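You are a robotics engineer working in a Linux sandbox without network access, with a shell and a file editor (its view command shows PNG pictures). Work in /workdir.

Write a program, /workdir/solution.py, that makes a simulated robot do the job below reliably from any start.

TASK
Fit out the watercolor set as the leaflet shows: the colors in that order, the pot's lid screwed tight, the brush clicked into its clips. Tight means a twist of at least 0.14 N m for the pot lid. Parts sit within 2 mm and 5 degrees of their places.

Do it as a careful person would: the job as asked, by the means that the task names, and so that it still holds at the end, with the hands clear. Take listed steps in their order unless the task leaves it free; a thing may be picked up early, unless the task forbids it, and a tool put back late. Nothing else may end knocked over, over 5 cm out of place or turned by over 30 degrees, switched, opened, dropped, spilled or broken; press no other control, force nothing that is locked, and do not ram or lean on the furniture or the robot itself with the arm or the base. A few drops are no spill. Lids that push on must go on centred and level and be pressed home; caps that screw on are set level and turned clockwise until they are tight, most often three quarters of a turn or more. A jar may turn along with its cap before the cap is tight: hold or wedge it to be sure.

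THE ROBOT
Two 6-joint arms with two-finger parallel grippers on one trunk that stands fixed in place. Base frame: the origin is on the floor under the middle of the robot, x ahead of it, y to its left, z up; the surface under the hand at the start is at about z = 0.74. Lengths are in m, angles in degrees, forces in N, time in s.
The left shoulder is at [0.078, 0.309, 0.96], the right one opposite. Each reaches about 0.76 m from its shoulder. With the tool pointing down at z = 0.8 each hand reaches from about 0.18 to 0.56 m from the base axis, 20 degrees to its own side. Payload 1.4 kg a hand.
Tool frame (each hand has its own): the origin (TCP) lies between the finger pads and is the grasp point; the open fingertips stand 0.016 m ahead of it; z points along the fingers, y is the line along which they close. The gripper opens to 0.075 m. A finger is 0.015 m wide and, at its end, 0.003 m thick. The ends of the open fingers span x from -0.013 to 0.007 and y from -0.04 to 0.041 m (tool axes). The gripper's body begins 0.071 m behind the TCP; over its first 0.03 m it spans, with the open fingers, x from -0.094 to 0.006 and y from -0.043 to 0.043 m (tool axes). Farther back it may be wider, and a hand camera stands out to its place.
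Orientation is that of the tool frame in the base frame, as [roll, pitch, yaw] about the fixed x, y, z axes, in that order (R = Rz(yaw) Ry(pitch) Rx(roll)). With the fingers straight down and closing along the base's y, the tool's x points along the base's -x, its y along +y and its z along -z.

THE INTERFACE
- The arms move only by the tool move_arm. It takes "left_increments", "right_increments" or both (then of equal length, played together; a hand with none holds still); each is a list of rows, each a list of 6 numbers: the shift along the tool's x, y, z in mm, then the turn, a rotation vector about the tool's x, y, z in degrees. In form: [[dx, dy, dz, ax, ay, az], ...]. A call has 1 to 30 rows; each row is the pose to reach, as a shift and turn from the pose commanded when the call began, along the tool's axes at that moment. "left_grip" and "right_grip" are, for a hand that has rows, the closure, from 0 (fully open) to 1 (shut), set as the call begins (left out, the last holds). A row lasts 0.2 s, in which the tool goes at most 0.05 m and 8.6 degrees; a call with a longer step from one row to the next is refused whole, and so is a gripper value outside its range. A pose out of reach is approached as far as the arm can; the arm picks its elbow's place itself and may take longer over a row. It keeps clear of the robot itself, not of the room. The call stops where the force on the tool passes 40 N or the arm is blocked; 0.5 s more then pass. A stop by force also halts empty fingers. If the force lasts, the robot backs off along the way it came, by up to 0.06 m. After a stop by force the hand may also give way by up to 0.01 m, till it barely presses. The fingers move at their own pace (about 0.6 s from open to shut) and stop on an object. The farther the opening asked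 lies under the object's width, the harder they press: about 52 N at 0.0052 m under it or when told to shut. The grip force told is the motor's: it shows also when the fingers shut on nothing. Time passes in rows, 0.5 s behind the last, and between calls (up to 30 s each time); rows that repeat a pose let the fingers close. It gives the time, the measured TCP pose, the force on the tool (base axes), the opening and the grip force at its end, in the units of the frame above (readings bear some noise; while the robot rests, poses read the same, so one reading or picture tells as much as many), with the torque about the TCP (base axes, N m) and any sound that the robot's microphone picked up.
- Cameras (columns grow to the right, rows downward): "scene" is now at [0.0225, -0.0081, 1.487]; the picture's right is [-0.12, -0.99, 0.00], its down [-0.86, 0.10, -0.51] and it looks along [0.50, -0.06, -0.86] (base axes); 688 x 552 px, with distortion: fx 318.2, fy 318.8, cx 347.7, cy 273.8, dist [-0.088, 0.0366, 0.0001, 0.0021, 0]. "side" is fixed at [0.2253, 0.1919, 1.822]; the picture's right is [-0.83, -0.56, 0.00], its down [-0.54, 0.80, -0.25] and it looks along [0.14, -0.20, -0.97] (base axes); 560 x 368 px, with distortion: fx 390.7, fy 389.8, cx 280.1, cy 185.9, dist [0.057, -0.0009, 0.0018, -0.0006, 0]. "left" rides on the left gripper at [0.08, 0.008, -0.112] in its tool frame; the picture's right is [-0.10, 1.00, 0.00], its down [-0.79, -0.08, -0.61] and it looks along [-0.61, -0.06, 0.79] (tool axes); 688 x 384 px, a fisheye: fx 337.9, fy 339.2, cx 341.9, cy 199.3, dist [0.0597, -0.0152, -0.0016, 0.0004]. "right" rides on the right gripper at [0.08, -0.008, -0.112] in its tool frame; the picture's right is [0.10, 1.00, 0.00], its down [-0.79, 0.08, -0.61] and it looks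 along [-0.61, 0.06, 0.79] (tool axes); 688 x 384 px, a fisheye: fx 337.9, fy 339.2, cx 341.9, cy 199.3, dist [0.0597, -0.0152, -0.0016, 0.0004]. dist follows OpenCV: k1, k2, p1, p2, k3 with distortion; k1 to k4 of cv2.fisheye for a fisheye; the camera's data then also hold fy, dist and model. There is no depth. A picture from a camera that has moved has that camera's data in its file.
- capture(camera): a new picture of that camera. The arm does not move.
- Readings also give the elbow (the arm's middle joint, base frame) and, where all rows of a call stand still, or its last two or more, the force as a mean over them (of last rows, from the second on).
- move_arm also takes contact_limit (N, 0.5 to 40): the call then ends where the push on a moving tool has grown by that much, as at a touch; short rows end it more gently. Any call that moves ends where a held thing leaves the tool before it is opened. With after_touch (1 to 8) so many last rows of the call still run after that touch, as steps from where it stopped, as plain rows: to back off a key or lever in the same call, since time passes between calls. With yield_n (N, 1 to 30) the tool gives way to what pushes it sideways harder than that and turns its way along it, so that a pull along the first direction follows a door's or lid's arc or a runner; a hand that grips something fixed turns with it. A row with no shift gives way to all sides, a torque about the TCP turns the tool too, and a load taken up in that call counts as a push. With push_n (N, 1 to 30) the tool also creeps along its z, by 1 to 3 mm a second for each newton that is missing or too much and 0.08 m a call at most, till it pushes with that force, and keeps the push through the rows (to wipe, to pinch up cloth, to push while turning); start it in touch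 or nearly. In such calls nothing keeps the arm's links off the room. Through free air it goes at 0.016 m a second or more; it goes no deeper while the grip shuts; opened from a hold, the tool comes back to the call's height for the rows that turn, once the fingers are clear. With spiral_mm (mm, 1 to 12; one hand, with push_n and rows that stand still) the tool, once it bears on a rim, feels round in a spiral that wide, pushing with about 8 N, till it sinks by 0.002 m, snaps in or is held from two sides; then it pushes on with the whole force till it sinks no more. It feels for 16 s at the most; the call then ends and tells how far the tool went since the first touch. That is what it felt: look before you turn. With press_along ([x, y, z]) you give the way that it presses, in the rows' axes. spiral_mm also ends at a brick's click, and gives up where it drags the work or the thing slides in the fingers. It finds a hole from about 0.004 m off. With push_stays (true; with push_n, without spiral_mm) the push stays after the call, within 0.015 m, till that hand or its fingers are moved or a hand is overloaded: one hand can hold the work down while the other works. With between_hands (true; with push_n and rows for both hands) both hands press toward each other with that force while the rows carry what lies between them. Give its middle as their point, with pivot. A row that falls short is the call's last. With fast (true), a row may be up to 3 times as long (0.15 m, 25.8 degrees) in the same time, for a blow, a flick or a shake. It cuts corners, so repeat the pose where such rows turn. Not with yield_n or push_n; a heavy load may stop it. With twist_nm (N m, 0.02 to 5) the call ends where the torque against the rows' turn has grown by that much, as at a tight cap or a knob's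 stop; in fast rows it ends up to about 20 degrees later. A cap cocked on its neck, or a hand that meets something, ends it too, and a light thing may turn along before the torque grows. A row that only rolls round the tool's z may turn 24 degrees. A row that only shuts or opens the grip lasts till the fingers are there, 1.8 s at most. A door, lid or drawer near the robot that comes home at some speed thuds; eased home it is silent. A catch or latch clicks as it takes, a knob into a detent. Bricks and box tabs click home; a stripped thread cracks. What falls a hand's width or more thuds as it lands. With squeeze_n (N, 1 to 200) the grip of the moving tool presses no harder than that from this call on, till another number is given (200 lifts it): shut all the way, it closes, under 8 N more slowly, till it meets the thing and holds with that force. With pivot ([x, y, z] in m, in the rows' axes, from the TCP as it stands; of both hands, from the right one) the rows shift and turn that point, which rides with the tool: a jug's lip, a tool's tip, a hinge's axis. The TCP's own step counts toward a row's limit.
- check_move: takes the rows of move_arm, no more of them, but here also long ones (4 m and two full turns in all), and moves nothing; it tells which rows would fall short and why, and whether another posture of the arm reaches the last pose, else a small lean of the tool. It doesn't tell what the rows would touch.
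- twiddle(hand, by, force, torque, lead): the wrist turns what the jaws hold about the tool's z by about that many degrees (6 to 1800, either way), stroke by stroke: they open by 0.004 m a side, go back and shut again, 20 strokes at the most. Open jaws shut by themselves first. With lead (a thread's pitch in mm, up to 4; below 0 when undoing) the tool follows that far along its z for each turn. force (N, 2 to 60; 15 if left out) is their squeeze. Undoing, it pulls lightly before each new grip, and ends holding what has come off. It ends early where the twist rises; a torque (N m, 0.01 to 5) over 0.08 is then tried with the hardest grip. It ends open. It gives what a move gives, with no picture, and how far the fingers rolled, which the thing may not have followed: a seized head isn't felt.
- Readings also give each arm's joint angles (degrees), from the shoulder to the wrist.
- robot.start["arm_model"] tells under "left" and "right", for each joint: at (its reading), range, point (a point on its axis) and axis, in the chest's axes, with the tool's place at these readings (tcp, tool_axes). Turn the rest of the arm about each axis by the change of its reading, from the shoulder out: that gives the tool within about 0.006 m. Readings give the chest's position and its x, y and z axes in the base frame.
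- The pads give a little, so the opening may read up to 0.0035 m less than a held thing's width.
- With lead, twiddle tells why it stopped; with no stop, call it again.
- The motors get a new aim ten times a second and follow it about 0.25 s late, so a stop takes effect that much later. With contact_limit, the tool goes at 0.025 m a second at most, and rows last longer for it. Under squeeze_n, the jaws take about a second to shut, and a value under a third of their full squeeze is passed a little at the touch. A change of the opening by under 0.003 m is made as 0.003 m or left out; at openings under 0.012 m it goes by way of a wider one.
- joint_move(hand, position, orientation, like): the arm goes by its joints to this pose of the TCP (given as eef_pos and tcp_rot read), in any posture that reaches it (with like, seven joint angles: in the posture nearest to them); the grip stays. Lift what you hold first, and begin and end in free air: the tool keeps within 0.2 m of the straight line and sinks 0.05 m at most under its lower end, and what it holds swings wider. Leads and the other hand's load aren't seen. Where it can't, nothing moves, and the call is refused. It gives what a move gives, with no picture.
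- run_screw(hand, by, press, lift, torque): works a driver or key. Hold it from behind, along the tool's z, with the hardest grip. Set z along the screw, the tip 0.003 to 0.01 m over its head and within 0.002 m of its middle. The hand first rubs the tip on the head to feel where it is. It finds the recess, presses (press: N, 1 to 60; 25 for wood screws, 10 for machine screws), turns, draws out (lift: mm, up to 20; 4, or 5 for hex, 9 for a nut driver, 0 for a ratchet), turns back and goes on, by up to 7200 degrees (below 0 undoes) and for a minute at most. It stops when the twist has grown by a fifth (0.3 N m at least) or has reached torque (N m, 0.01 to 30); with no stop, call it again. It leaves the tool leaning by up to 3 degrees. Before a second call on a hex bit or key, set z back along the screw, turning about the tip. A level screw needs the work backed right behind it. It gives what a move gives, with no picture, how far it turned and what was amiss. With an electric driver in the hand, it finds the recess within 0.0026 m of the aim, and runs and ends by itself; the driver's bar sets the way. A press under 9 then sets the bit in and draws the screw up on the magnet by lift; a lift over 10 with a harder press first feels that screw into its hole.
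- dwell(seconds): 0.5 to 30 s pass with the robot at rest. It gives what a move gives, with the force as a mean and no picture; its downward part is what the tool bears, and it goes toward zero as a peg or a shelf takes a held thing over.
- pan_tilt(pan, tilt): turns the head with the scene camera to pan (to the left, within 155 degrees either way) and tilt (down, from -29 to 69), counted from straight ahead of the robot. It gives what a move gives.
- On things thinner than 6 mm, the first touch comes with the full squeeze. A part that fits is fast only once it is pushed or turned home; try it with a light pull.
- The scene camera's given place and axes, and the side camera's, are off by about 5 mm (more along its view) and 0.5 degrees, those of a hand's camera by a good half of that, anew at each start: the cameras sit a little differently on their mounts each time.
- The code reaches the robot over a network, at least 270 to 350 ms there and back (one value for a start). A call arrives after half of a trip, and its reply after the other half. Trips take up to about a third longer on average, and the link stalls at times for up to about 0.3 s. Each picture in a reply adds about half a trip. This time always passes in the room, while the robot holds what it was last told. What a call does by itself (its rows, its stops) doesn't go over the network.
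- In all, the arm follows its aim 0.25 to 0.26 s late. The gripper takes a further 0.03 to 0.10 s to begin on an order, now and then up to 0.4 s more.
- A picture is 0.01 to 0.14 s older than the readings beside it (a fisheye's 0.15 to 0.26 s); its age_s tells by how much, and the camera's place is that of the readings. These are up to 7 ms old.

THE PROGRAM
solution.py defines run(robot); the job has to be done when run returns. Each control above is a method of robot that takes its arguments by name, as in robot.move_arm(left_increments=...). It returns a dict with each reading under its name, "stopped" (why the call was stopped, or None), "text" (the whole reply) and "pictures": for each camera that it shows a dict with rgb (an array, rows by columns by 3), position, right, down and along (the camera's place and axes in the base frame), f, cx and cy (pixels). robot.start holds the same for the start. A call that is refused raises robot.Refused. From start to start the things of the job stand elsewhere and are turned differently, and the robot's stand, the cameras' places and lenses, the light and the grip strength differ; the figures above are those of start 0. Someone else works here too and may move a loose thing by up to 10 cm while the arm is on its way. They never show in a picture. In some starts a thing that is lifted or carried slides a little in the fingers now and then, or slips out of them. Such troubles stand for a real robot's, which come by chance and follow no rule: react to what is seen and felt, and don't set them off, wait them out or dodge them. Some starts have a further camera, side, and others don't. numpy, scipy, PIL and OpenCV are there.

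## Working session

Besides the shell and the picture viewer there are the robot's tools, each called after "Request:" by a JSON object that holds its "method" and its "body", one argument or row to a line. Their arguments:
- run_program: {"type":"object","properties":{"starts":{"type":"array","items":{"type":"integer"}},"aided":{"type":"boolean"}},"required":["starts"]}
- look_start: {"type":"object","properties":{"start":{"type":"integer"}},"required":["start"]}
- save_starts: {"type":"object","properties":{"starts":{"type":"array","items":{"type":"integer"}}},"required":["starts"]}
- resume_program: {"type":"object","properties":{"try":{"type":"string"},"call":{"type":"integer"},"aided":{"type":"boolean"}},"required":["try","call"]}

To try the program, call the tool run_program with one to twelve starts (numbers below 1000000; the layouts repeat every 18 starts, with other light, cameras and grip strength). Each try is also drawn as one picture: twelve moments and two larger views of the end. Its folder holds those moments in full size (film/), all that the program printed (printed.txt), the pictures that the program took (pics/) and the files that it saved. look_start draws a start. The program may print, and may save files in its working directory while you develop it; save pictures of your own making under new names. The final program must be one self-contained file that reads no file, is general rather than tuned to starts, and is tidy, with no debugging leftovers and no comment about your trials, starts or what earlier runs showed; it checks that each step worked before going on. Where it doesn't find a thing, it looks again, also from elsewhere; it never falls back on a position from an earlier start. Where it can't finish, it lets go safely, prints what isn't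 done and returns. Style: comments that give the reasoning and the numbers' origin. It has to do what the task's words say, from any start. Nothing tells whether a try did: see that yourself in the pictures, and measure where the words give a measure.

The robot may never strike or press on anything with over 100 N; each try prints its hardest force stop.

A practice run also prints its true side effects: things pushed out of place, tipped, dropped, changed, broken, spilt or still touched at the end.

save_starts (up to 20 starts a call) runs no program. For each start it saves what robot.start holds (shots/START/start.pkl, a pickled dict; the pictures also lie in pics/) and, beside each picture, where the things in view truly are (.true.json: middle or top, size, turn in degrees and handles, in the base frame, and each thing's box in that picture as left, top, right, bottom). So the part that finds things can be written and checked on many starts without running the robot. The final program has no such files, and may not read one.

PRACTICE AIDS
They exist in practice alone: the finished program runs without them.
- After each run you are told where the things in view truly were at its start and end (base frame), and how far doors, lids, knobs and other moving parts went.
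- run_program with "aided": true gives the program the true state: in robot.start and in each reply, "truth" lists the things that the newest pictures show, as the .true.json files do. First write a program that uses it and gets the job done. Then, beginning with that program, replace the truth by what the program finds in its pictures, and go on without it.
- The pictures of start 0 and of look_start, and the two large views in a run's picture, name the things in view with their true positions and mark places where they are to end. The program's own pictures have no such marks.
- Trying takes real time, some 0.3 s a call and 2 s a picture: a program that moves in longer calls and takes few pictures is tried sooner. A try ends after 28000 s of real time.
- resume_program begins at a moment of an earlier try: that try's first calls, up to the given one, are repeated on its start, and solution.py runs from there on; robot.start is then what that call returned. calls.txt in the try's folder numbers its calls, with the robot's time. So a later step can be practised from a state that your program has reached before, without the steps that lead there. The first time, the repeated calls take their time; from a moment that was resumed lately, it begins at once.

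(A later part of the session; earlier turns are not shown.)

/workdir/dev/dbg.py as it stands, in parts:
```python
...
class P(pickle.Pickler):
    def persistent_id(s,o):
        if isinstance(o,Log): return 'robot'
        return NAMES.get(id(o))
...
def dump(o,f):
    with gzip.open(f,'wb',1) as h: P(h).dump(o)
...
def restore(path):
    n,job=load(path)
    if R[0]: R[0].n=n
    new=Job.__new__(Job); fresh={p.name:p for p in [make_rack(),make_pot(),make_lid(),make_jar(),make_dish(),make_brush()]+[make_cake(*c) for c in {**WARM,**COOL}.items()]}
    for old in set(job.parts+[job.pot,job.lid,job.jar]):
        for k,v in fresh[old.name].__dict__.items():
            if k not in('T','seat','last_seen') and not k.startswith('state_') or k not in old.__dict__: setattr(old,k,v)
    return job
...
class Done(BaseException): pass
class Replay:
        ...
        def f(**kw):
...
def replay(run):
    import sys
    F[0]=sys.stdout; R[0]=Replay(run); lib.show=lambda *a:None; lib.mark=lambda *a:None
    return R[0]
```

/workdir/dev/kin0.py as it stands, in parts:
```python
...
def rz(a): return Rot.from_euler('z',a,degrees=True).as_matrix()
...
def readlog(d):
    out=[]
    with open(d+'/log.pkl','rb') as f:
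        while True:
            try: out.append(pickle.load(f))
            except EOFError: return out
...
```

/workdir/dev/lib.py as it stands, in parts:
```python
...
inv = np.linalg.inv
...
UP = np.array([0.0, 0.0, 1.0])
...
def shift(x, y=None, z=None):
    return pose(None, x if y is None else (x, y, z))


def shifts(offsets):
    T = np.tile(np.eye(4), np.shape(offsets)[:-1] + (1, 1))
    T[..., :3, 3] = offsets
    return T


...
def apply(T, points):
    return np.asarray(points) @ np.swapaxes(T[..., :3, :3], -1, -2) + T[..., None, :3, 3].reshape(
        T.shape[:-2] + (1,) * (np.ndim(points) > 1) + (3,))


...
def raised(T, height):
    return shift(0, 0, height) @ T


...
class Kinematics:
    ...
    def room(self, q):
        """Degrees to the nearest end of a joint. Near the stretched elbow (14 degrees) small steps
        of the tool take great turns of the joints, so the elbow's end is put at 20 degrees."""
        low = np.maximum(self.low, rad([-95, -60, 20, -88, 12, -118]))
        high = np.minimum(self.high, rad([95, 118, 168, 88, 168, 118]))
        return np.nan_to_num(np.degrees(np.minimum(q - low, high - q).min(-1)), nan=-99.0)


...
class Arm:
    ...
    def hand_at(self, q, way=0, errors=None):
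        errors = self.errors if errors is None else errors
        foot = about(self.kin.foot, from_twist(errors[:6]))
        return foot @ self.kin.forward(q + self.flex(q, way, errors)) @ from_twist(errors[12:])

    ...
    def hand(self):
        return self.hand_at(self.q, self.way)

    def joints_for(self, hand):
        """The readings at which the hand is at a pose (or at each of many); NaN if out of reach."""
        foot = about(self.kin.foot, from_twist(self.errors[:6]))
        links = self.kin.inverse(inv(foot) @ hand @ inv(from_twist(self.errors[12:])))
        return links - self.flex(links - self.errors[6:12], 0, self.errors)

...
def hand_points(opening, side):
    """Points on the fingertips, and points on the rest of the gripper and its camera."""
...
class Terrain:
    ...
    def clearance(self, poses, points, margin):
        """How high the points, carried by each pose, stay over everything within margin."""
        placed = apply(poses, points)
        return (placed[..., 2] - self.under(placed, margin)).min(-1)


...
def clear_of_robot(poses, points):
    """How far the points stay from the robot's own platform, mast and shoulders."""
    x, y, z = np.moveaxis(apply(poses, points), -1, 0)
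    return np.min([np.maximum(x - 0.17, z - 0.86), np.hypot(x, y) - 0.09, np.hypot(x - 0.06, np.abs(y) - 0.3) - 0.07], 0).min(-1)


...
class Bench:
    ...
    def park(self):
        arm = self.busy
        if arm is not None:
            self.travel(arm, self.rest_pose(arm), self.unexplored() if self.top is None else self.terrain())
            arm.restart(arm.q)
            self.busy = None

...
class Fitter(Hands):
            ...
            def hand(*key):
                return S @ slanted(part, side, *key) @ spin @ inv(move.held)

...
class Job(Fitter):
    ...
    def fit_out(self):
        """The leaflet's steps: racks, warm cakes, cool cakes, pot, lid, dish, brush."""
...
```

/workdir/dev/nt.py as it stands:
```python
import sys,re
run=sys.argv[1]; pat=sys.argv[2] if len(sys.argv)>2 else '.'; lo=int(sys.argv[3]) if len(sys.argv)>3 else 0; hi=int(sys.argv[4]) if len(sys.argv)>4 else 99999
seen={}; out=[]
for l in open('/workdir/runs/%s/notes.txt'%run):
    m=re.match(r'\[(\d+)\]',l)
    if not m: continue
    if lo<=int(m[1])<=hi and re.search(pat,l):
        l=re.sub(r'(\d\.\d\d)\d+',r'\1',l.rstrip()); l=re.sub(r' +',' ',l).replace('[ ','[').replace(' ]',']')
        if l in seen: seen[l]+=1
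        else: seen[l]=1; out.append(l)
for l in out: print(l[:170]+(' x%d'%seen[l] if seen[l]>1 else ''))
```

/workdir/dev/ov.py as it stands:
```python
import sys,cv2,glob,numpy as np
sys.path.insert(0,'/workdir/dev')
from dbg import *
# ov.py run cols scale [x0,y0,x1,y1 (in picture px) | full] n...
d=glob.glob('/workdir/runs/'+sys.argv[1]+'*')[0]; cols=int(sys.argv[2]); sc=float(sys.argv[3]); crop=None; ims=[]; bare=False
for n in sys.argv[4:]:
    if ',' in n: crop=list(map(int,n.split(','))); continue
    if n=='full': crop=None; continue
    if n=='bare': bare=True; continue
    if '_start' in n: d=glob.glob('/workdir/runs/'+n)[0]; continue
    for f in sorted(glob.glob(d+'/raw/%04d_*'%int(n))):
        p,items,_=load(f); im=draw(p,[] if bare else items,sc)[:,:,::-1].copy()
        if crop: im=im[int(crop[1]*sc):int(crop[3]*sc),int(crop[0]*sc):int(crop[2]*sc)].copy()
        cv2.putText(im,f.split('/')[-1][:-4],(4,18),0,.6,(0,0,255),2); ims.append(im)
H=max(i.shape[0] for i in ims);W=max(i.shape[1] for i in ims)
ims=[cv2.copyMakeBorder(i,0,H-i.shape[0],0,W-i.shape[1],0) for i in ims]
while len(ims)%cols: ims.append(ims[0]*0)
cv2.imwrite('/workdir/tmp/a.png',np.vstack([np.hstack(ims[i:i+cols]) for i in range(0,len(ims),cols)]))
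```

View /workdir/tmp/a.png

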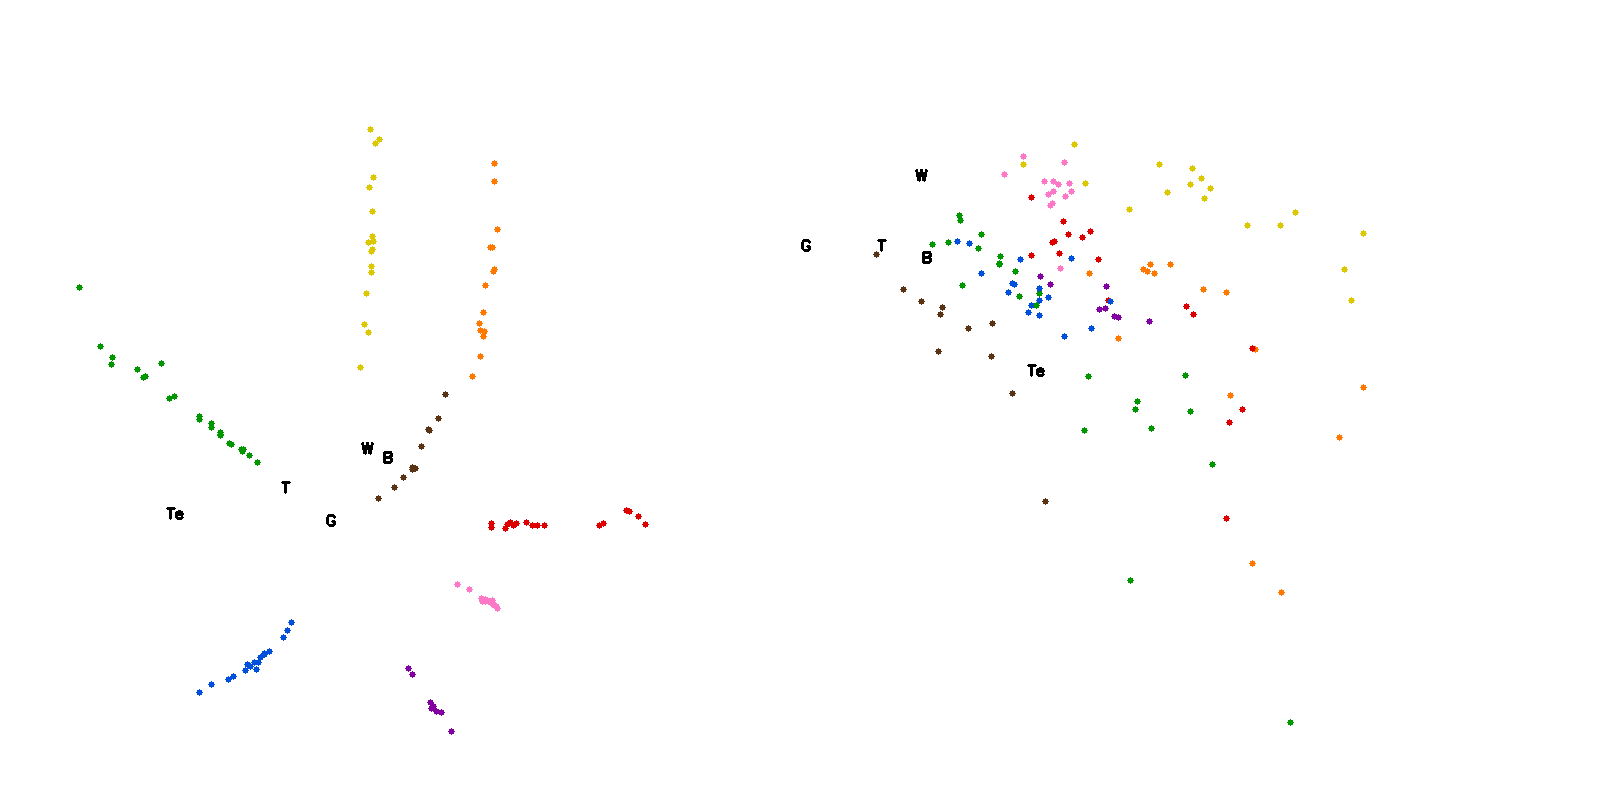

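```bash
cd /workdir && mv dev/nt.py dev/no.py; rm -rf dev/__pycache__; python dev/no.py 021_start3 'MARK|TROUB|TRUE|PLAN|stopped|drag|locate.* 0' | awk '{k=$0; sub(/^\[[0-9]+\] /,"",k); if(c[k]++<2) print}' | head -150
```

```text
[75] locate rack 0.68 [596.4 288.6 745.6]
[75] locate rack 0.73 [478.8 212. 747.4]
[75] locate yellow cake 0.60 [403.9 -580. 754.9]
[75] locate orange cake 0.79 [656.1 107.6 738.6]
[75] locate red cake 0.80 [420.2 265.7 748.2]
[75] locate pink cake 0.73 [273.6 160.1 740.7]
[75] locate purple cake 0.79 [324.1 44. 739.6]
[75] locate blue cake 0.75 [323.2 -29.8 740.1]
[75] locate green cake 0.79 [426.2 335.3 739.5]
[75] locate brown cake 0.75 [331.8 -138.9 740.4]
[75] locate pot 0.68 [630.9 -179.6 738.]
[75] locate lid 0.75 [311.1 -391.9 737.8]
[75] locate dish 0.60 [447.8 -323.5 746.1]
[75] locate brush 0.68 [386.3 -304.6 760.3]
[75] MARK rack real 271 clock 164.0
[75] PLAN rack left w 38 lean 10 16 cost 0.7 last
[98] TROUBLE the left arm has no way there
[104] PLAN rack left w 38 lean 16 16 cost 0.8 last
[126] TRUE rack [1.3 0.7 0.2] tilt 0 yaw 0.0 [0.75, 0.76]
[126] MARK rack real 464 clock 275.5
[126] PLAN rack left w 38 lean 24 24 cost 1.8 last
[148] TRUE rack [-0.2 0.7 0.2] tilt 0 yaw 0.0 [0.75, 0.76]
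[148] MARK yellow cake real 544 clock 316.4
[155] TROUBLE the yellow cake lies otherwise than was thought
[159] drag right [-50. 86.6 0.] [-50.1 39.4 106.4 19.2 75.8 63.1]
[164] PLAN yellow cake right w 30 lean 31 24 cost 3.6 last
[168] TROUBLE the yellow cake isn't where it was
[176] locate yellow cake 0.69 [394.1 -532.3 746.1]
[176] PLAN yellow cake right w 30 lean 47 8 cost 3.2 last
[180] TROUBLE the yellow cake isn't where it was
[189] locate yellow cake 0.75 [385.8 -533.1 734.9]
[189] PLAN yellow cake right w 30 lean 36 30 cost 5.0 last
[200] TROUBLE the fingers don't get hold of the yellow cake
[200] PLAN yellow cake right w 30 lean 42 45 cost 7.4 [340. -75. 740.]
[204] TROUBLE the yellow cake lies otherwise than was thought
[204] PLAN yellow cake right w 30 lean 26 20 cost 2.2 last
[208] PLAN yellow cake right w 30 lean 25 20 cost 2.1 last
[220] TROUBLE the fingers don't get hold of the yellow cake
[220] PLAN yellow cake right w 30 lean 43 0 cost 2.0 last
[224] PLAN yellow cake right w 30 lean 38 10 cost 1.6 last
[228] PLAN yellow cake right w 30 lean 47 10 cost 2.6 last
[232] PLAN yellow cake right w 30 lean 43 16 cost 4.3 last
[236] MARK orange cake real 1140 clock 493.2
[236] PLAN orange cake left w 30 lean 41 41 cost 5.9 last
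[251] TROUBLE the fingers don't get hold of the orange cake
[251] PLAN orange cake left w 30 lean 41 41 cost 5.9 last
[262] TROUBLE the fingers don't get hold of the orange cake
[326] PLAN orange cake left w 30 lean 45 45 cost 6.8 last
[338] PLAN orange cake left w 30 lean 45 45 cost 6.8 last
[364] TROUBLE out of reach
[368] TROUBLE the orange cake lies otherwise than was thought
[368] PLAN orange cake left w 30 lean 36 36 cost 3.7 last
[380] MARK red cake real 1579 clock 738.6
[380] PLAN red cake left w 30 lean 16 16 cost 0.8 last
[392] TROUBLE the red cake doesn't sit in the fingers
[398] PLAN red cake right w 30 lean 0 0 cost 0.0 last
[412] TROUBLE the red cake doesn't sit in the fingers
[418] PLAN red cake right w 30 lean 0 0 cost 0.0 last
[471] PLAN red cake right w 30 lean 10 10 cost 0.1 last
[493] TRUE red cake [0.7 1.1 0.1] tilt 0 yaw 0.0 [0.76, 0.77]
[493] MARK pink cake real 1998 clock 945.3
[493] PLAN pink cake right w 30 lean 8 8 cost 0.3 last x12
[493] TROUBLE the right arm has no way there x12
[493] MARK purple cake real 2010 clock 945.3
[493] PLAN purple cake right w 30 lean 0 0 cost 0.0 last
[517] TROUBLE the purple cake doesn't go in
[524] PLAN purple cake right w 30 lean 8 8 cost 0.9 last
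[553] TRUE purple cake [-2. 0.4 0.1] tilt 0 yaw 0.0 [0.76, 0.77]
[553] MARK blue cake real 2270 clock 1070.7
[553] PLAN blue cake right w 30 lean 0 0 cost 0.0 last
[566] TROUBLE the blue cake doesn't sit in the fingers
[573] PLAN blue cake right w 30 lean 0 0 cost 0.0 last
[584] TROUBLE the fingers don't get hold of the blue cake
[596] TROUBLE the fingers don't get hold of the blue cake
[596] PLAN blue cake right w 30 lean 11 0 cost 0.0 last
[601] TROUBLE the blue cake lies otherwise than was thought
[601] PLAN blue cake right w 30 lean 5 0 cost 0.0 last
[614] TROUBLE the blue cake doesn't sit in the fingers
[621] PLAN blue cake right w 30 lean 8 8 cost 0.3 last
[643] TRUE blue cake [-3.4 0.5 2.1] tilt 18 yaw 1.0 [0.76, 0.78]
[643] PLAN blue cake right w 30 lean 6 10 cost 0.1 last
[654] PLAN blue cake right w 30 lean 11 10 cost 0.2 last
[665] PLAN blue cake right w 30 lean 8 10 cost 0.2 last
[677] PLAN blue cake right w 30 lean 11 10 cost 0.2 last
[690] PLAN blue cake right w 30 lean 8 10 cost 0.2 last
[702] PLAN blue cake right w 30 lean 9 10 cost 0.2 last
[715] MARK green cake real 2789 clock 1359.3
[715] PLAN green cake left w 19 lean 9 0 cost 3.6 [340. 0. 740.]
[733] PLAN green cake right w 30 lean 0 0 cost 0.1 last
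[741] TROUBLE the green cake isn't where it was
[750] locate green cake 0.75 [315.7 58.4 736.9]
[750] PLAN green cake right w 30 lean 0 0 cost 0.1 last
[781] TRUE green cake [-0.8 0.7 0.] tilt 0 yaw -1.0 [0.76, 0.77]
[781] MARK brown cake real 3046 clock 1490.1
[781] PLAN brown cake right w 30 lean 0 0 cost 0.0 last
[794] TROUBLE the brown cake doesn't sit in the fingers
[800] PLAN brown cake right w 30 lean 0 0 cost 0.0 last
[811] TROUBLE the brown cake doesn't sit in the fingers
[842] TROUBLE the brown cake doesn't go in
[869] PLAN brown cake right w 30 lean 10 10 cost 0.1 last
[901] TROUBLE the brown cake doesn't go in
[908] PLAN brown cake right w 30 lean 0 0 cost 0.6 last
[919] TROUBLE the fingers don't get hold of the brown cake
[919] PLAN brown cake right w 30 lean 0 0 cost 0.6 last
[963] TROUBLE the fingers don't get hold of the brown cake
[963] PLAN brown cake right w 30 lean 10 10 cost 0.1 last
[1018] MARK pot real 3994 clock 1936.4
[1018] PLAN pot right w 38 lean 42 42 cost 1.4 last
[1023] TROUBLE the pot isn't where it was
[1032] locate pot 0.51 [645. -180.5 728.3]
[1032] PLAN pot right w 38 lean 42 42 cost 1.6 last
[1037] TROUBLE the pot isn't where it was
[1046] locate pot 0.64 [631.7 -180.4 738.1]
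[1046] PLAN pot right w 38 lean 30 30 cost 1.1 last
[1063] TROUBLE the right arm has no way there
[1071] PLAN pot left w 38 lean 0 0 cost 0.0 last
[1098] TRUE pot [0.4 -0.8 0.7] tilt 0 yaw 17.0 [0.75, 0.79]
[1098] MARK lid real 4357 clock 2113.5
[1098] PLAN lid right w 43 lean 10 10 cost 0.5 last
[1140] TROUBLE the lid doesn't go on the pot
[1146] PLAN lid right w 43 lean 10 10 cost 0.5 last
[1169] TRUE lid [-0.2 -0.5 -0.8] tilt 0 yaw 72.0 [0.79, 0.80]
[1169] MARK run_down real 4701 clock 2253.0
[1229] TRUE lid [0. -0.7 0.7] tilt 0 yaw 17.0 [0.78, 0.80]
[1229] MARK closed pot real 5026 clock 2389.6
[1229] MARK tighten real 5026 clock 2389.6
[1239] TROUBLE the hands can't meet
[1245] MARK closed pot real 5104 clock 2421.7
[1245] PLAN closed pot left w 43 lean 0 0 cost 0.0 last
[1257] TROUBLE the closed pot doesn't sit in the fingers
[1264] PLAN closed pot left w 43 lean 0 0 cost 0.0 last
[1276] TROUBLE the closed pot doesn't sit in the fingers
[1352] TROUBLE the fingers don't get hold of the closed pot
[1363] TROUBLE the fingers don't get hold of the closed pot
[1450] MARK closed pot real 5943 clock 2823.2
[1678] MARK closed pot real 6946 clock 3281.3
[1895] MARK closed pot real 7777 clock 3717.1
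[2107] MARK dish real 8517 clock 4139.0
[2114] PLAN dish right w 48 lean 10 10 cost 0.1 last
[2141] TRUE dish [0.2 -0.2 0.2] tilt 0 yaw -89.0 [0.75, 0.77]
[2150] locate dish 0.65 [479.3 22.6 755.2]
[2150] PLAN dish left w 48 lean 0 0 cost 0.0 last
[2166] TROUBLE the fingers don't get hold of the dish
[2166] PLAN dish left w 48 lean 0 0 cost 0.0 last
[2195] TRUE dish [0. -1.2 0.2] tilt 0 yaw -62.0 [0.75, 0.77]
[2195] MARK brush real 8766 clock 4312.1
[2195] PLAN brush right w 10 lean 20 20 cost 0.3 last
[2220] TRUE brush [-0.8 -1.2 6.] tilt 16 yaw 0.0 [0.76, 0.78]
[2221] TROUBLE out of reach
[2221] TROUBLE the right arm has no way there x11
```

```bash
cd /workdir && python dev/no.py 021_start11 'MARK|TROUB|TRUE|PLAN|stopped|drag|locate.* 0' | awk '{k=$0; sub(/^\[[0-9]+\] /,"",k); if(c[k]++<1) print}' | head -120
```

```text
[73] locate rack 0.62 [381.7 294.7 747.4]
[73] locate rack 0.54 [790.7 -371.1 744.5]
[73] locate yellow cake 0.53 [554.1 -518.3 746.6]
[73] locate orange cake 0.59 [256.4 418.2 738.1]
[73] locate red cake 0.62 [318. 288.9 748.5]
[73] locate pink cake 0.50 [192.3 74.3 739.6]
[73] locate purple cake 0.78 [536.9 207.9 738.7]
[73] locate blue cake 0.54 [244.9 314.4 748.5]
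[73] locate green cake 0.72 [321.6 375. 744.6]
[73] locate brown cake 0.41 [249.1 -220.4 745.2] x2
[73] locate pot 0.58 [527.4 130.2 740.1]
[73] locate lid 0.80 [404.6 -351.2 748.]
[73] locate dish 0.40 [301.1 -215.4 748.]
[73] locate brush 0.67 [253.8 -283.8 758.8]
[73] locate brown cake 0.27 [299.4 -219.7 767.]
[73] locate dish 0.49 [300.9 -214.3 746.5]
[73] MARK rack real 291 clock 167.1
[73] PLAN rack left w 38 lean 0 0 cost 0.0 last
[104] TRUE rack [0.9 0.6 0.2] tilt 0 yaw 0.0 [0.75, 0.76]
[104] MARK rack real 448 clock 257.5
[104] TROUBLE the rack is out of reach x12
[104] MARK yellow cake real 452 clock 257.5
[104] PLAN yellow cake right w 19 lean 17 16 cost 5.4 [290. -25. 740.]
[111] TROUBLE the yellow cake lies otherwise than was thought
[111] PLAN yellow cake right w 19 lean 30 20 cost 4.9 [290. -25. 740.]
[116] PLAN yellow cake right w 19 lean 9 20 cost 3.4 [290. -25. 740.]
[120] PLAN yellow cake right w 19 lean 14 10 cost 4.1 [290. -25. 740.]
[124] PLAN yellow cake right w 19 lean 12 10 cost 4.1 [290. -25. 740.]
[128] PLAN yellow cake right w 19 lean 17 20 cost 4.3 [290. -25. 740.]
[132] TROUBLE the yellow cake isn't where it was
[141] locate yellow cake 0.56 [253. -485.5 752.4]
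[141] locate brown cake 0.55 [285.6 -319.1 777.]
[149] drag right [-15. 26. 0.] [-39. 18.3 134.4 10.3 92.3 14.8]
[162] drag right [15. 26. 0.] [-47.4 15.1 140.5 11.3 79. 35.2]
[179] locate yellow cake 0.55 [261.8 -562.4 760.9]
[183] MARK orange cake real 750 clock 431.5
[183] PLAN orange cake left w 30 lean 10 10 cost 0.6 last
[196] TROUBLE the orange cake doesn't sit in the fingers
[203] PLAN orange cake left w 30 lean 0 0 cost 0.0 last
[215] TROUBLE the fingers don't get hold of the orange cake
[295] TROUBLE the orange cake lies otherwise than was thought
[295] PLAN orange cake right w 30 lean 7 20 cost 0.4 last
[302] TROUBLE the orange cake isn't where it was
[311] locate orange cake 0.62 [258.8 -3.1 735.1]
[311] PLAN orange cake right w 30 lean 13 20 cost 0.5 last
[347] TROUBLE the orange cake doesn't go in
[369] locate orange cake 0.49 [304.7 -1.2 751.9]
[369] PLAN orange cake right w 30 lean 0 0 cost 9.5 [292.2 31.7 749.5]
[385] locate orange cake 0.61 [279.2 -6.1 751.5]
[400] MARK red cake real 1669 clock 886.8
[400] PLAN red cake left w 30 lean 0 0 cost 0.0 last
[416] TROUBLE the fingers don't get hold of the red cake
[429] TROUBLE the red cake doesn't sit in the fingers
[435] PLAN red cake left w 30 lean 0 0 cost 0.6 last
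[447] PLAN red cake right w 30 lean 5 10 cost 1.0 last
[454] TROUBLE the red cake isn't where it was
[462] locate red cake 0.79 [261.5 46.1 739.3]
[462] PLAN red cake left w 19 lean 0 0 cost 2.5 last
[479] locate red cake 0.60 [290.3 53.2 735.5]
[479] PLAN red cake right w 30 lean 9 10 cost 2.3 last
[495] locate red cake 0.61 [261.6 45. 740.6]
[511] locate red cake 0.58 [286.8 52.7 739.7]
[523] PLAN red cake right w 30 lean 13 20 cost 0.9 last
[538] locate red cake 0.73 [259.7 46.8 738.4]
[554] locate red cake 0.54 [288. 51.5 740.9]
[582] MARK pink cake real 2357 clock 1272.0
[588] PLAN pink cake left w 19 lean 30 30 cost 4.4 [265. 100. 740.]
[592] TROUBLE the pink cake isn't where it was
[601] locate pink cake 0.66 [218.2 79.6 740.9]
[601] PLAN pink cake right w 30 lean 20 20 cost 0.3 last
[609] TROUBLE the pink cake lies otherwise than was thought
[609] PLAN pink cake left w 19 lean 26 20 cost 3.6 [265. -100. 740.]
[625] locate pink cake 0.76 [219.7 81.5 741.9]
[625] PLAN pink cake right w 30 lean 10 10 cost 0.1 last
[632] PLAN pink cake left w 19 lean 35 42 cost 6.2 [240. 50. 740.]
[639] PLAN pink cake right w 30 lean 20 20 cost 9.8 [289.3 -43. 749.5]
[646] PLAN pink cake left w 19 lean 30 30 cost 3.9 [265. 100. 740.]
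[654] left stopped: None ['left hand out of reach, approached as far as the arm can']
[654] TROUBLE the arm was stopped
[657] TROUBLE it found no way there; nothing moved
[683] locate pink cake 0.75 [220.5 80.6 742.3]
[691] MARK pot real 2796 clock 1530.0
[691] PLAN pot left w 38 lean 20 20 cost 0.3 last
[717] TRUE pot [0.6 0.2 0.7] tilt 0 yaw -28.0 [0.75, 0.79]
[717] MARK lid real 2908 clock 1584.5
[717] PLAN lid right w 43 lean 0 0 cost 0.4 last
[732] TROUBLE the lid doesn't sit in the fingers
[789] TROUBLE the right arm has no way there
[917] MARK dish real 3729 clock 1972.7
[923] PLAN dish right w 48 lean 0 0 cost 0.0 last
[940] TROUBLE out of reach
[957] TROUBLE the fingers don't get hold of the dish
[981] TROUBLE the dish doesn't go in
[1095] TRUE dish [0.1 -0.4 0.2] tilt 0 yaw 9.0 [0.75, 0.77]
[1095] MARK brush real 4436 clock 2290.4
[1095] PLAN brush right w 10 lean 6 8 cost 0.3 last
[1112] TRUE brush [-1.9 -1. 2.] tilt 8 yaw 1.0 [0.76, 0.77]
[1118] TRUE brush [1.4 0.3 1.] tilt 7 yaw 0.0 [0.76, 0.77]
[1122] TRUE brush [-1.7 -0. 2.] tilt 7 yaw 1.0 [0.76, 0.77]
[1126] TRUE brush [2.2 -0.9 2.] tilt 7 yaw 0.0 [0.76, 0.77]
[1130] TRUE brush [-0.7 -0.2 2.] tilt 7 yaw 0.0 [0.76, 0.78]
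[1140] TRUE brush [0.3 -0.5 1.] tilt 7 yaw 0.0 [0.76, 0.77]
```

```bash
cd /workdir/dev && cp lib.py lib021.py && cat >> dbg.py <<'E'
def resume(run,n):
    """the job at the last checkpoint before call n, with the log set to play on from there"""
    import glob
    rp=replay(run); f=[f for f in sorted(glob.glob(rp.d+'/ck_*')) if int(f[-8:-4])<=n][-1]
    job=restore(f); rp.i=rp.n-rp.first; return job
E
cat > x5.py <<'E'
from dbg import *
import sys
run,n=sys.argv[1],int(sys.argv[2])
job=resume(run,n-1 if len(sys.argv)<4 else int(sys.argv[3])); lib.note=lambda *a:None
old=lib.route
def rt(arm,goal,ter,load=None,**k):
    try: return old(arm,goal,ter,load,**k)
    except Trouble:
        if R[0].n<n: raise
        dump((arm,goal,ter,load),'../tmp/route_%s_%d.pkl'%(run,n))
        print(run,R[0].n,'q',np.degrees(arm.q),np.degrees(arm.joints_for(goal)),arm.hand[:3,3]*1e3,goal[:3,3]*1e3,arm.opening)
        pts=np.vstack([*hand_points(arm.opening,arm.side),*([] if load is None else [load])]); print(' end clearance',ter.clearance(np.array([arm.hand,goal]),pts,.008)*1e3,clear_of_robot(np.array([arm.hand,goal]),pts)*1e3, 'low',apply(np.array([arm.hand,goal]),pts)[...,2].min(1)*1e3)
        print(' room',[(h,round(float(arm.kin.room(arm.joints_for(raised(arm.hand,h))))),round(float(arm.kin.room(arm.joints_for(raised(goal,h)))))) for h in (0,.015,.03,.045,.06,.1)])
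        raise Done()
lib.route=rt
try: job.fit_out(); job.park()
except Done: pass
E
export OMP_NUM_THREADS=1; (python x5.py 021_start3 98; python x5.py 021_start3 493 493;  python x5.py 021_start8 139 125 ) 2>&1 | tail -30 & (python x5.py 021_start8 125 101; python x5.py 021_start5 698; python x5.py 021_start3 1063 ) 2>&1 | tail -30; wait
```

```text
[125] TRUE rack [ 0.6 -0.6  0.2] tilt 0 yaw 0.0 [0.753, 0.766]
021_start8 125 q [ 40.2  44.9  79.4  40.7  77.6 -44.1] [-17.8  58.2  62.6  12.2  98.4  71.5] [428.1   0.7 813.9] [ 696.3 -489.   841.3] 0.0459
 end clearance [30.4 13. ] [197.6 377.6] low [796.6 811.4]
 room [(0, 47, 43), (0.015, 45, 41), (0.03, 42, 40), (0.045, 39, 38), (0.06, 36, 36), (0.1, 28, 28)]
replay parts at 614 capture joint_move
replay parts at 1020 move_arm capture
021_start3 98 q [  2.   73.9  28.8  66.6  87.6 -10.9] [ 49.9  57.6  59.   40.5  88.  -29.4] [596.5 288.8 791. ] [439.4 -93.1 800.5] 0.0376
 end clearance [19.3 15.8] [303.9 194.9] low [759.6 772.3]
 room [(0, 9, 39), (0.015, 4, 37), (0.03, -99, 35), (0.045, -99, 33), (0.06, -99, 30), (0.1, -99, 20)]
replay parts at 497 capture move_arm
021_start8 139 q [  26.3   81.8   35.3   54.9  130.  -111.2] [ 20.6  49.8  83.7  34.1  67.1 101. ] [632.5 166.4 770.1] [493.6  25.2 804.4] 0.0291
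 end clearance [ 9.1 15.1] [323.3 259.4] low [749.1 780.5]
 room [(0, 7, 17), (0.015, 7, 17), (0.03, 7, 17), (0.045, 7, 17), (0.06, 7, 17), (0.1, 7, 17)]
```

```bash
cd /workdir/dev && cat > x7.py <<'E'
from dbg import *
from kin0 import readlog
import sys
for run in sys.argv[1:]:
    L=readlog('../runs/'+run); last={}
    for name,kw,r in L:
        for t in r.get('truth') or []:
            if 'block' in t['name']:
                c=np.array(t['centre'])
                if 'b' in last and np.abs(c-last['b']).max()>.0025: print(run,r.get('n'),'block',last['b']*1e3,c*1e3,t['yaw'], 'last seen',last['n'])
                last['b']=c; last['n']=r.get('n')
E
python x7.py 021_start11 021_start3 021_start5; python - <<'E'
from dbg import *
arm,goal,ter,load=globals()['load']('../tmp/route_021_start8_139.pkl')
pts=np.vstack([*hand_points(arm.opening,arm.side),load]); ends=np.array([arm.hand,goal])
for lift in (0.06,.1,.13,.17):
    level=ends[:,2,3].min()+lift; over=shifts(np.maximum(level-ends[:,2,3],0)[:,None]*UP)@ends
    q=arm.joints_for(over); acr=q[0]+np.linspace(0,1,12)[:,None]*(q[1]-q[0]); P_=arm.hand_at(acr)
    print(lift,np.degrees(q)); print(' ',apply(P_,pts)[...,2].min(1)*1e3,ter.clearance(P_,pts,.008)*1e3)
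E
```

```text
021_start11 16 block [370.  -6. 755.] [399.   1. 755.] -77.0 last seen 15Traceback (most recent call last):
  File "<stdin>", line 2, in <module>
  File "/workdir/dev/dbg.py", line 29, in load
    def load(f): return Un(gzip.open(f,'rb')).load()
                        ~~~~~~~~~~~~~~~~~~~~~~~~~~^^
TypeError: Replay.__getattr__.<locals>.f() takes 0 positional arguments but 1 was given
```

```bash
cd /workdir/dev && sed -i "s/if isinstance(o,Log): return 'robot'/if isinstance(o,(Log,Replay)): return 'robot'/" dbg.py && export OMP_NUM_THREADS=1 && python x5.py 021_start8 139 125 >/dev/null; cat > x8.py <<'E'
from dbg import *
import sys
arm,goal,ter,ld=load('../tmp/route_021_start8_139.pkl')
pts=np.vstack([*hand_points(arm.opening,arm.side),ld]); ends=np.array([arm.hand,goal])
for lift in (0.06,.1,.13,.17):
    level=ends[:,2,3].min()+lift; over=shifts(np.maximum(level-ends[:,2,3],0)[:,None]*UP)@ends
    q=arm.joints_for(over); acr=q[0]+np.linspace(0,1,12)[:,None]*(q[1]-q[0]); P_=arm.hand_at(acr)
    print(lift,np.degrees(q)); print(' ',apply(P_,pts)[...,2].min(1)*1e3,ter.clearance(P_,pts,.008)*1e3)
E
python x8.py; cd ..; python dev/no.py 021_start3 . 494 553 | head -60
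```

```text
0.06 [[  26.2   75.6   34.1   62.2  130.1 -111.3]
 [  20.6   47.    82.4   38.3   67.   101. ]]
  [809.1 796.  782.1 770.1 761.6 757.5 758.5 761.1 766.7 776.8 790.5 806.2] [69.1 56.  42.1 30.1 16.4 17.3 13.4 -0.   3.1 11.5 25.2 40.9]
0.1 [[  26.1   74.6   27.1   70.3  130.1 -111.3]
 [  20.5   43.5   79.    45.2   67.   101. ]]
  [849.1 836.5 823.  811.3 802.9 799.  800.  802.5 807.9 817.7 831.  846.2] [109.1  96.5  83.   71.3  57.7  58.8  54.9  41.3  44.3  52.4  65.7  80.9]
0.13 [[  26.1    nan    nan    nan    nan -111.4]
 [  20.5   41.5   75.3   50.8   67.   101. ]]
  [nan nan nan nan nan nan nan nan nan nan nan nan] [nan nan nan nan nan nan nan nan nan nan nan nan]
0.17 [[  26.1    nan    nan    nan    nan -111.4]
 [  20.5   39.9   68.8   59.    67.   101. ]]
  [nan nan nan nan nan nan nan nan nan nan nan nan] [nan nan nan nan nan nan nan nan nan nan nan nan]
[497] inspect purple cake merit 0.74 0.69 [2.8 0.7 -1.4 6.3 -8. 0.6] foot 735.8
[498] settle [1.3 -0.4 0.6]
[500] closed 29.6 of 30 [-1.3 -0.3 -0.9 0. -0.1 -0.4]
[501] in hand 0.47 0.61 [-0.2 0.2 -1.5 0.8 5.8 -1.4]
[501] bite off 0.4 [2.4 0.3 -0.4]
[502] insert (-1, 1) 1 [1.3 inf 0.4 inf 0.8 inf 0.2 1.2]
[504] in hand 0.72 0.66 [0.3 0.5 -0.5 0.4 0.9 -1.]
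[504] sight 0.85/89 [0.6 0.4 -0.2 1.1 -0.1 -0.5]
[505] corner [4.7 1.9 3.5] [3.9, 2.8, 0.2]
[509] in hand 0.76 0.71 [-0.3 0.3 0.7 0.4 -0.2 -0.4]
[509] sight 0.93/95 [0.7 0.8 0.3 0.5 -0.2 -0.4]
[510] corner [6.4 2. 3.1] [3.7, 1.3, 1.1]
[514] in hand 0.75 0.72 [0. 0.1 0. 0.4 -0.1 -0.1]
[514] sight 0.93/97 [0.6 0.5 -0. 0.4 -0.1 -0.4]
[515] corner [4.5 1.6 3.1] [4.6, 0.6, 0.1]
[517] TROUBLE the purple cake doesn't go in
[520] in hand 0.53 0.66 [0.4 -0.3 -0.4 0.1 -0.7 0.3]
[524] PLAN purple cake right w 30 lean 8 8 cost 0.9 last
[528] inspect purple cake merit 0.77 0.71 [-0.8 0.5 -0.3 -0. -0. -3.] foot 740.4
[529] settle [2.1 2. 0.8]
[530] settle [-0.4 -0.2 1.2]
[532] closed 28.9 of 30 [-0.8 -0.5 -2.2 0. -0.1 -0.1]
[533] in hand 0.44 0.65 [-0.8 -0.2 1.3 0.2 -2.9 -0.1]
[533] bite off -3.4 [-0.4 -1.1 3.4]
[536] settle [-1.5 -1.2 -0.3]
[538] closed 28.9 of 30 [0.6 0.3 -0.3 -0.1 0. -0.2]
[539] in hand 0.40 0.79 [-0.7 0. -1.1 0. 6.1 0.]
[539] bite off 0.8 [0. 0.2 -0.8]
[540] insert (-1, 1) 1 [2. inf 0.4 inf 1.4 inf 0.2 inf]
[543] in hand 0.54 0.81 [0.2 -0.1 -0.4 -0.2 0.3 0.1]
[543] sight 0.92/92 [0.5 0.5 0.1 0.4 -0. -0.4]
[544] corner [1.4 1.5 1.6] [4.2, 3.6, -2.0]
[546] level [0.6 -1.2 1.4 0.2 0.3 -0.1] [-7.0, -2.9, 1.6]
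[551] sight 0.87/84 [0. 1.1 -0.4 -0.7 -0.3 0.2]
[553] sight 0.91/68 [0.4 -0. 0.2 0. 0. -0.3]
[553] JUDGE purple cake seated 0.75/0.69 free 0.78/0.71 rise 1.2 [-1.1 0.3 1. 0.1 1. -0.6] [0.9 0.4 0.1 -0. 0.1 -0.2]
[553] TRUE purple cake [-2. 0.4 0.1] tilt 0 yaw 0.0 [0.76, 0.77]
[553] MARK blue cake real 2270 clock 1070.7
[553] PLAN blue cake right w 30 lean 0 0 cost 0.0 last
```

```bash
cd /workdir && python dev/ov.py 021_start3 3 2.4 230,110,460,300 497 501 504 506 511 | tail -3
```

```text
(no output)
```

View /workdir/tmp/a.png

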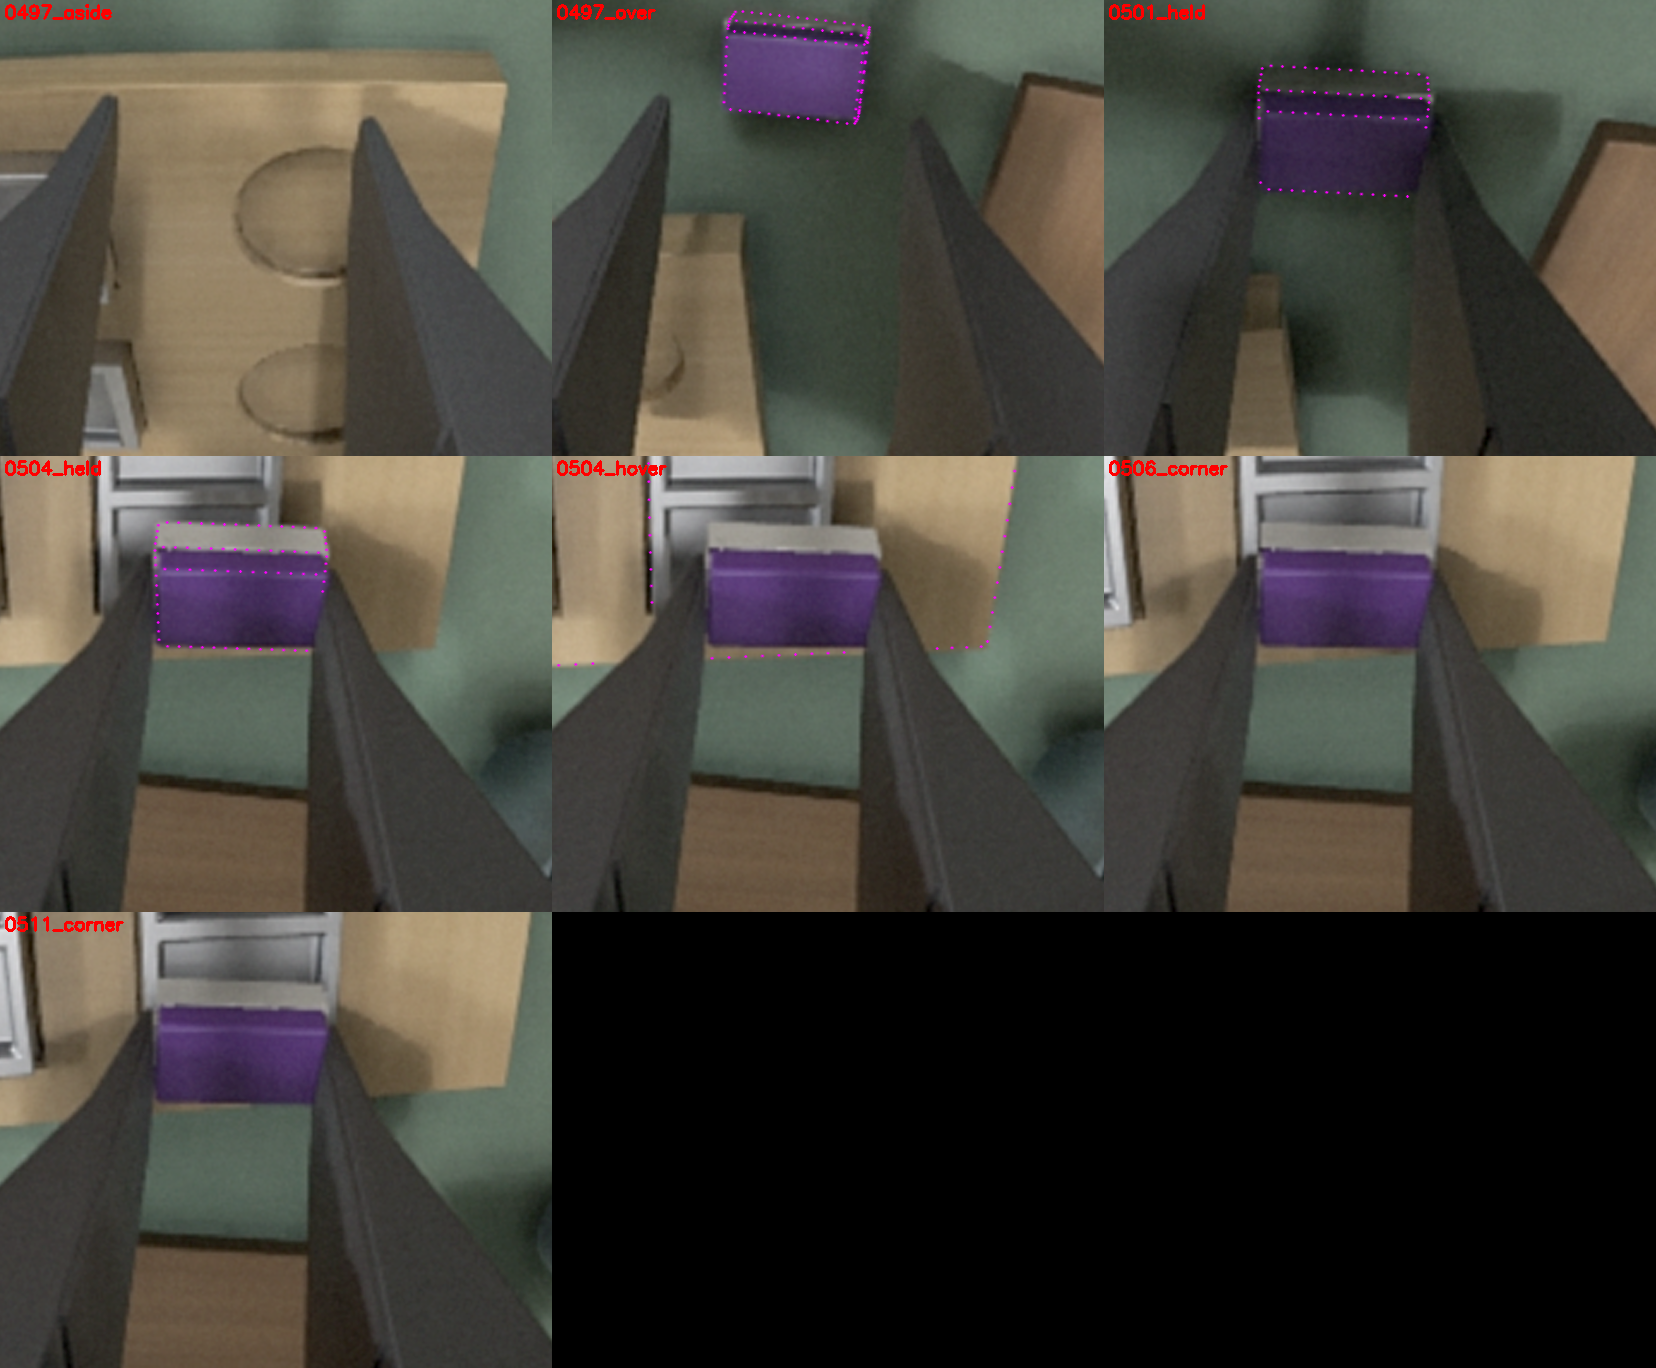

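```bash
cd /workdir/dev && cat > tt.py <<'E'
"""true poses in the block's frame: tt.py run names calls..."""
from dbg import *
from kin0 import readlog
import sys
L=readlog('../runs/'+sys.argv[1]); names=sys.argv[2].split(','); want=set(map(int,sys.argv[3:]))
for name,kw,r in L:
    if r.get('n') in want:
        T=r.get('truth') or []; b=[t for t in T if 'block' in t['name']]
        B=shift(*b[0]['centre'][:2],.74)@rz(b[0]['yaw']) if b else shift(0,0,.74)
        for t in T:
            c=apply(inv(B),np.array(t['centre']))*1e3
            if any(n in t['name'] for n in names) and 'board' not in t['name'] and (not b or np.abs(c[:2]).max()<115): print(r['n'],t['name'],c,'yaw',(t['yaw']-(b[0]['yaw'] if b else 0)+90)%180-90,'tilt',t['tilt'],t['foot_top_z'])
E
python tt.py 021_start3 rack,cake 504 506 511 516 545 | grep -v " 4[345]\.[0-9] "; cd ..; python dev/no.py 021_start3 'corner|level|insert' 600 1100;  python dev/no.py 021_start5 'corner|level|insert'
```

```text
504 pan rack [-38.  -15.4  19. ] yaw 0.0 tilt 0 [0.753, 0.766]
504 watercolor cake [-24.2  45.   28. ] yaw 0.0 tilt 0 [0.761, 0.775]
504 watercolor cake [-72.  -21.5  53. ] yaw 0.0 tilt 18 [0.783, 0.804]
506 pan rack [-39.  -15.2  19. ] yaw 0.0 tilt 0 [0.753, 0.766]
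506 watercolor cake [-24.2  45.   28. ] yaw 0.0 tilt 0 [0.761, 0.775]
506 watercolor cake [-80.6 -13.5  36. ] yaw -2.0 tilt 18 [0.765, 0.786]
511 pan rack [-39.  -15.2  19. ] yaw 0.0 tilt 0 [0.753, 0.766]
511 watercolor cake [-24.2  45.   28. ] yaw 0.0 tilt 0 [0.761, 0.775]
511 watercolor cake [-82.3 -12.1  37. ] yaw -2.0 tilt 19 [0.766, 0.788]
516 pan rack [-39.  -15.2  19. ] yaw 0.0 tilt 0 [0.753, 0.766]
516 watercolor cake [-24.2  45.   28. ] yaw 0.0 tilt 0 [0.761, 0.775]
516 watercolor cake [-80.4 -12.6  36. ] yaw -2.0 tilt 19 [0.765, 0.788]
545 pan rack [-39.  -15.2  19. ] yaw 0.0 tilt 0 [0.753, 0.766]
545 watercolor cake [-24.2  45.   28. ] yaw 0.0 tilt 0 [0.761, 0.775]
545 watercolor cake [-77.4 -13.2  33. ] yaw 1.0 tilt 17 [0.762, 0.785]
[612] insert (1, 1) 1 [0.8 inf 0.5 inf 0.4 inf 0.2 1.3]
[631] insert (-1, 1) 1 [1.2 inf 0.4 inf 0.7 inf 0.2 2.7]
[634] corner [3.3 1.2 3.1] [4.2, 3.0, -0.6]
[636] level [5.4 0.9 5. 0.8 -0. -0.3] [1.2, -0.7, 1.6]
[769] insert (1, 1) 1 [0.4 inf 1.9 inf 0.2 inf 1.5 inf]
[772] corner [-0.1 2.2 2.3] [6.2, 1.8, -1.2]
[774] level [-0.7 0.8 -0.1 -0.5 0.9 -0.3] [-4.0, -2.0, 0.8]
[791] insert (1, 1) 1 [0.9 inf 0.5 0.8 0.4 inf 0.3 0.3]
[809] insert (1, 1) 1 [0.9 inf 0.5 inf 0.4 2.6 0.3 1.3]
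[826] insert (-1, 1) 1 [1.5 inf 0.4 1.1 0.7 inf 0.2 0.2]
[830] corner [1.3 4.5 6.8] [2.1, 2.7, -0.7]
[835] corner [6.9 5.1 5.2] [4.3, 1.1, -0.6]
[840] corner [6.4 4.7 5.5] [3.9, 2.2, -1.0]
[859] insert (1, 1) 1 [1.1 inf 0.5 inf 0.5 inf 0.2 1.4]
[886] insert (1, 1) 1 [0.3 inf 2.9 3.9 0.2 2.4 2.6 2.6]
[889] corner [10.6 5.3 2.] [3.7, 1.2, -1.4]
[894] corner [7. 3.1 2.7] [3.7, 0.6, -1.4]
[899] corner [8.1 3.4 3.3] [4.8, 0.6, -0.8]
[928] insert (-1, 1) 1 [1.9 inf 0.4 inf 1. inf 0.2 inf]
[932] corner [2. 1.6 4.3] [3.4, 2.6, -1.0]
[937] corner [3.1 2. 5.2] [3.3, 1.5, 0.4]
[942] corner [2.5 0.7 3.6] [3.6, 1.8, -0.8]
[974] insert (1, 1) 1 [0.5 inf 0.6 3.2 0.2 inf 0.3 0.7]
[1063] insert (1, 1) 1 [0.7 inf 0.6 0.5 0.6 inf 0.5 0.4]
[1085] insert (1, -1) 1 [0.2 0.2 0. 0.4 0.1 0.1 0. 0.1]
[1089] corner [0.8 2.8 2.8] [1.7, -5.0, 0.7]
[1091] level [0.8 0.7 3. 0. -0.9 -0.3] [-2.4, 3.5, 2.6]
[138] insert (1, -1) 1 [0.5 0.5 0.3 inf 0.4 0.3 0.2 inf]
[141] corner [1.1 2. 2.3] [5.9, 2.4, 0.2]
[143] level [-1.2 0.9 0.9 -0.8 -0.5 -0.3] [-4.9, -2.8, 1.8]
[162] insert (1, 1) 1 [0.9 1. inf 0.6 0.8 0.8 inf 0.6]
[165] corner [1.6 -0.6 0.8] [3.7, 0.2, 3.6]
[167] level [-1.2 -0.7 1.7 0.5 -0.1 -0.1] [2.7, -2.0, 4.6]
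[229] insert (-1, 1) 1 [2.6 2.4 0.5 inf 1.9 1.7 0.4 inf]
[232] corner [-2.2 1.5 1.7] [-8.1, -1.4, 0.9]
[234] level [-2.7 -1.2 2. 0. 1. 0.5] [3.8, 2.0, 2.4]
[253] insert (1, 1) 1 [2.8 2.9 inf inf 2.1 2.2 inf inf]
[256] corner [1.5 1.7 0.1] [-1.7, 6.4, 0.2]
[258] level [-0.9 -1.7 -0.8 0.3 -0.4 0.3] [-3.3, 1.4, 3.1]
[408] insert (1, 1) 1 [3.3 3.3 inf inf 2.5 2.6 inf 0.7]
[411] corner [1.2 2.5 2.8] [-3.3, 4.4, 1.2]
[413] level [0.9 -2.4 3.3 0.1 -0.6 0.1] [-4.6, 2.0, 0.8]
[444] insert (1, 1) 1 [2. 2.1 inf inf 1.4 1.5 inf inf]
[447] corner [1.4 1.8 0.5] [-2.1, 4.7, 0.2]
[449] level [-0.6 -2.1 0.5 0.2 -0.6 0.1] [-5.6, 2.7, 0.8]
[465] insert (1, 1) 1 [1.1 1.2 inf inf 0.7 0.7 inf inf]
[468] corner [1.1 2.1 1.] [-0.9, 3.1, 0.2]
[470] level [-0.6 -2.1 0.9 0.2 -0.4 0.1] [-6.0, 3.4, 2.4]
[574] insert (1, 1) 1 [0.9 1.5 0.4 0.9]
[578] corner [0.5 1.3 3.3] [0.4, 4.2, 0.5]
[580] level [-0.7 0.8 0.7 -0.4 0.5 0.2] [-3.2, 0.7, 1.1]
[600] insert (-1, 1) 1 [2. 3.4 1.3 2.6 2. 2.8 1.5 2.3]
[603] corner [0.3 1.1 0.2] [-1.9, 0.7, 3.5]
[605] level [0.8 0.3 0.4 -0.4 0.2 0.5] [-1.8, -1.2, 3.5]
```

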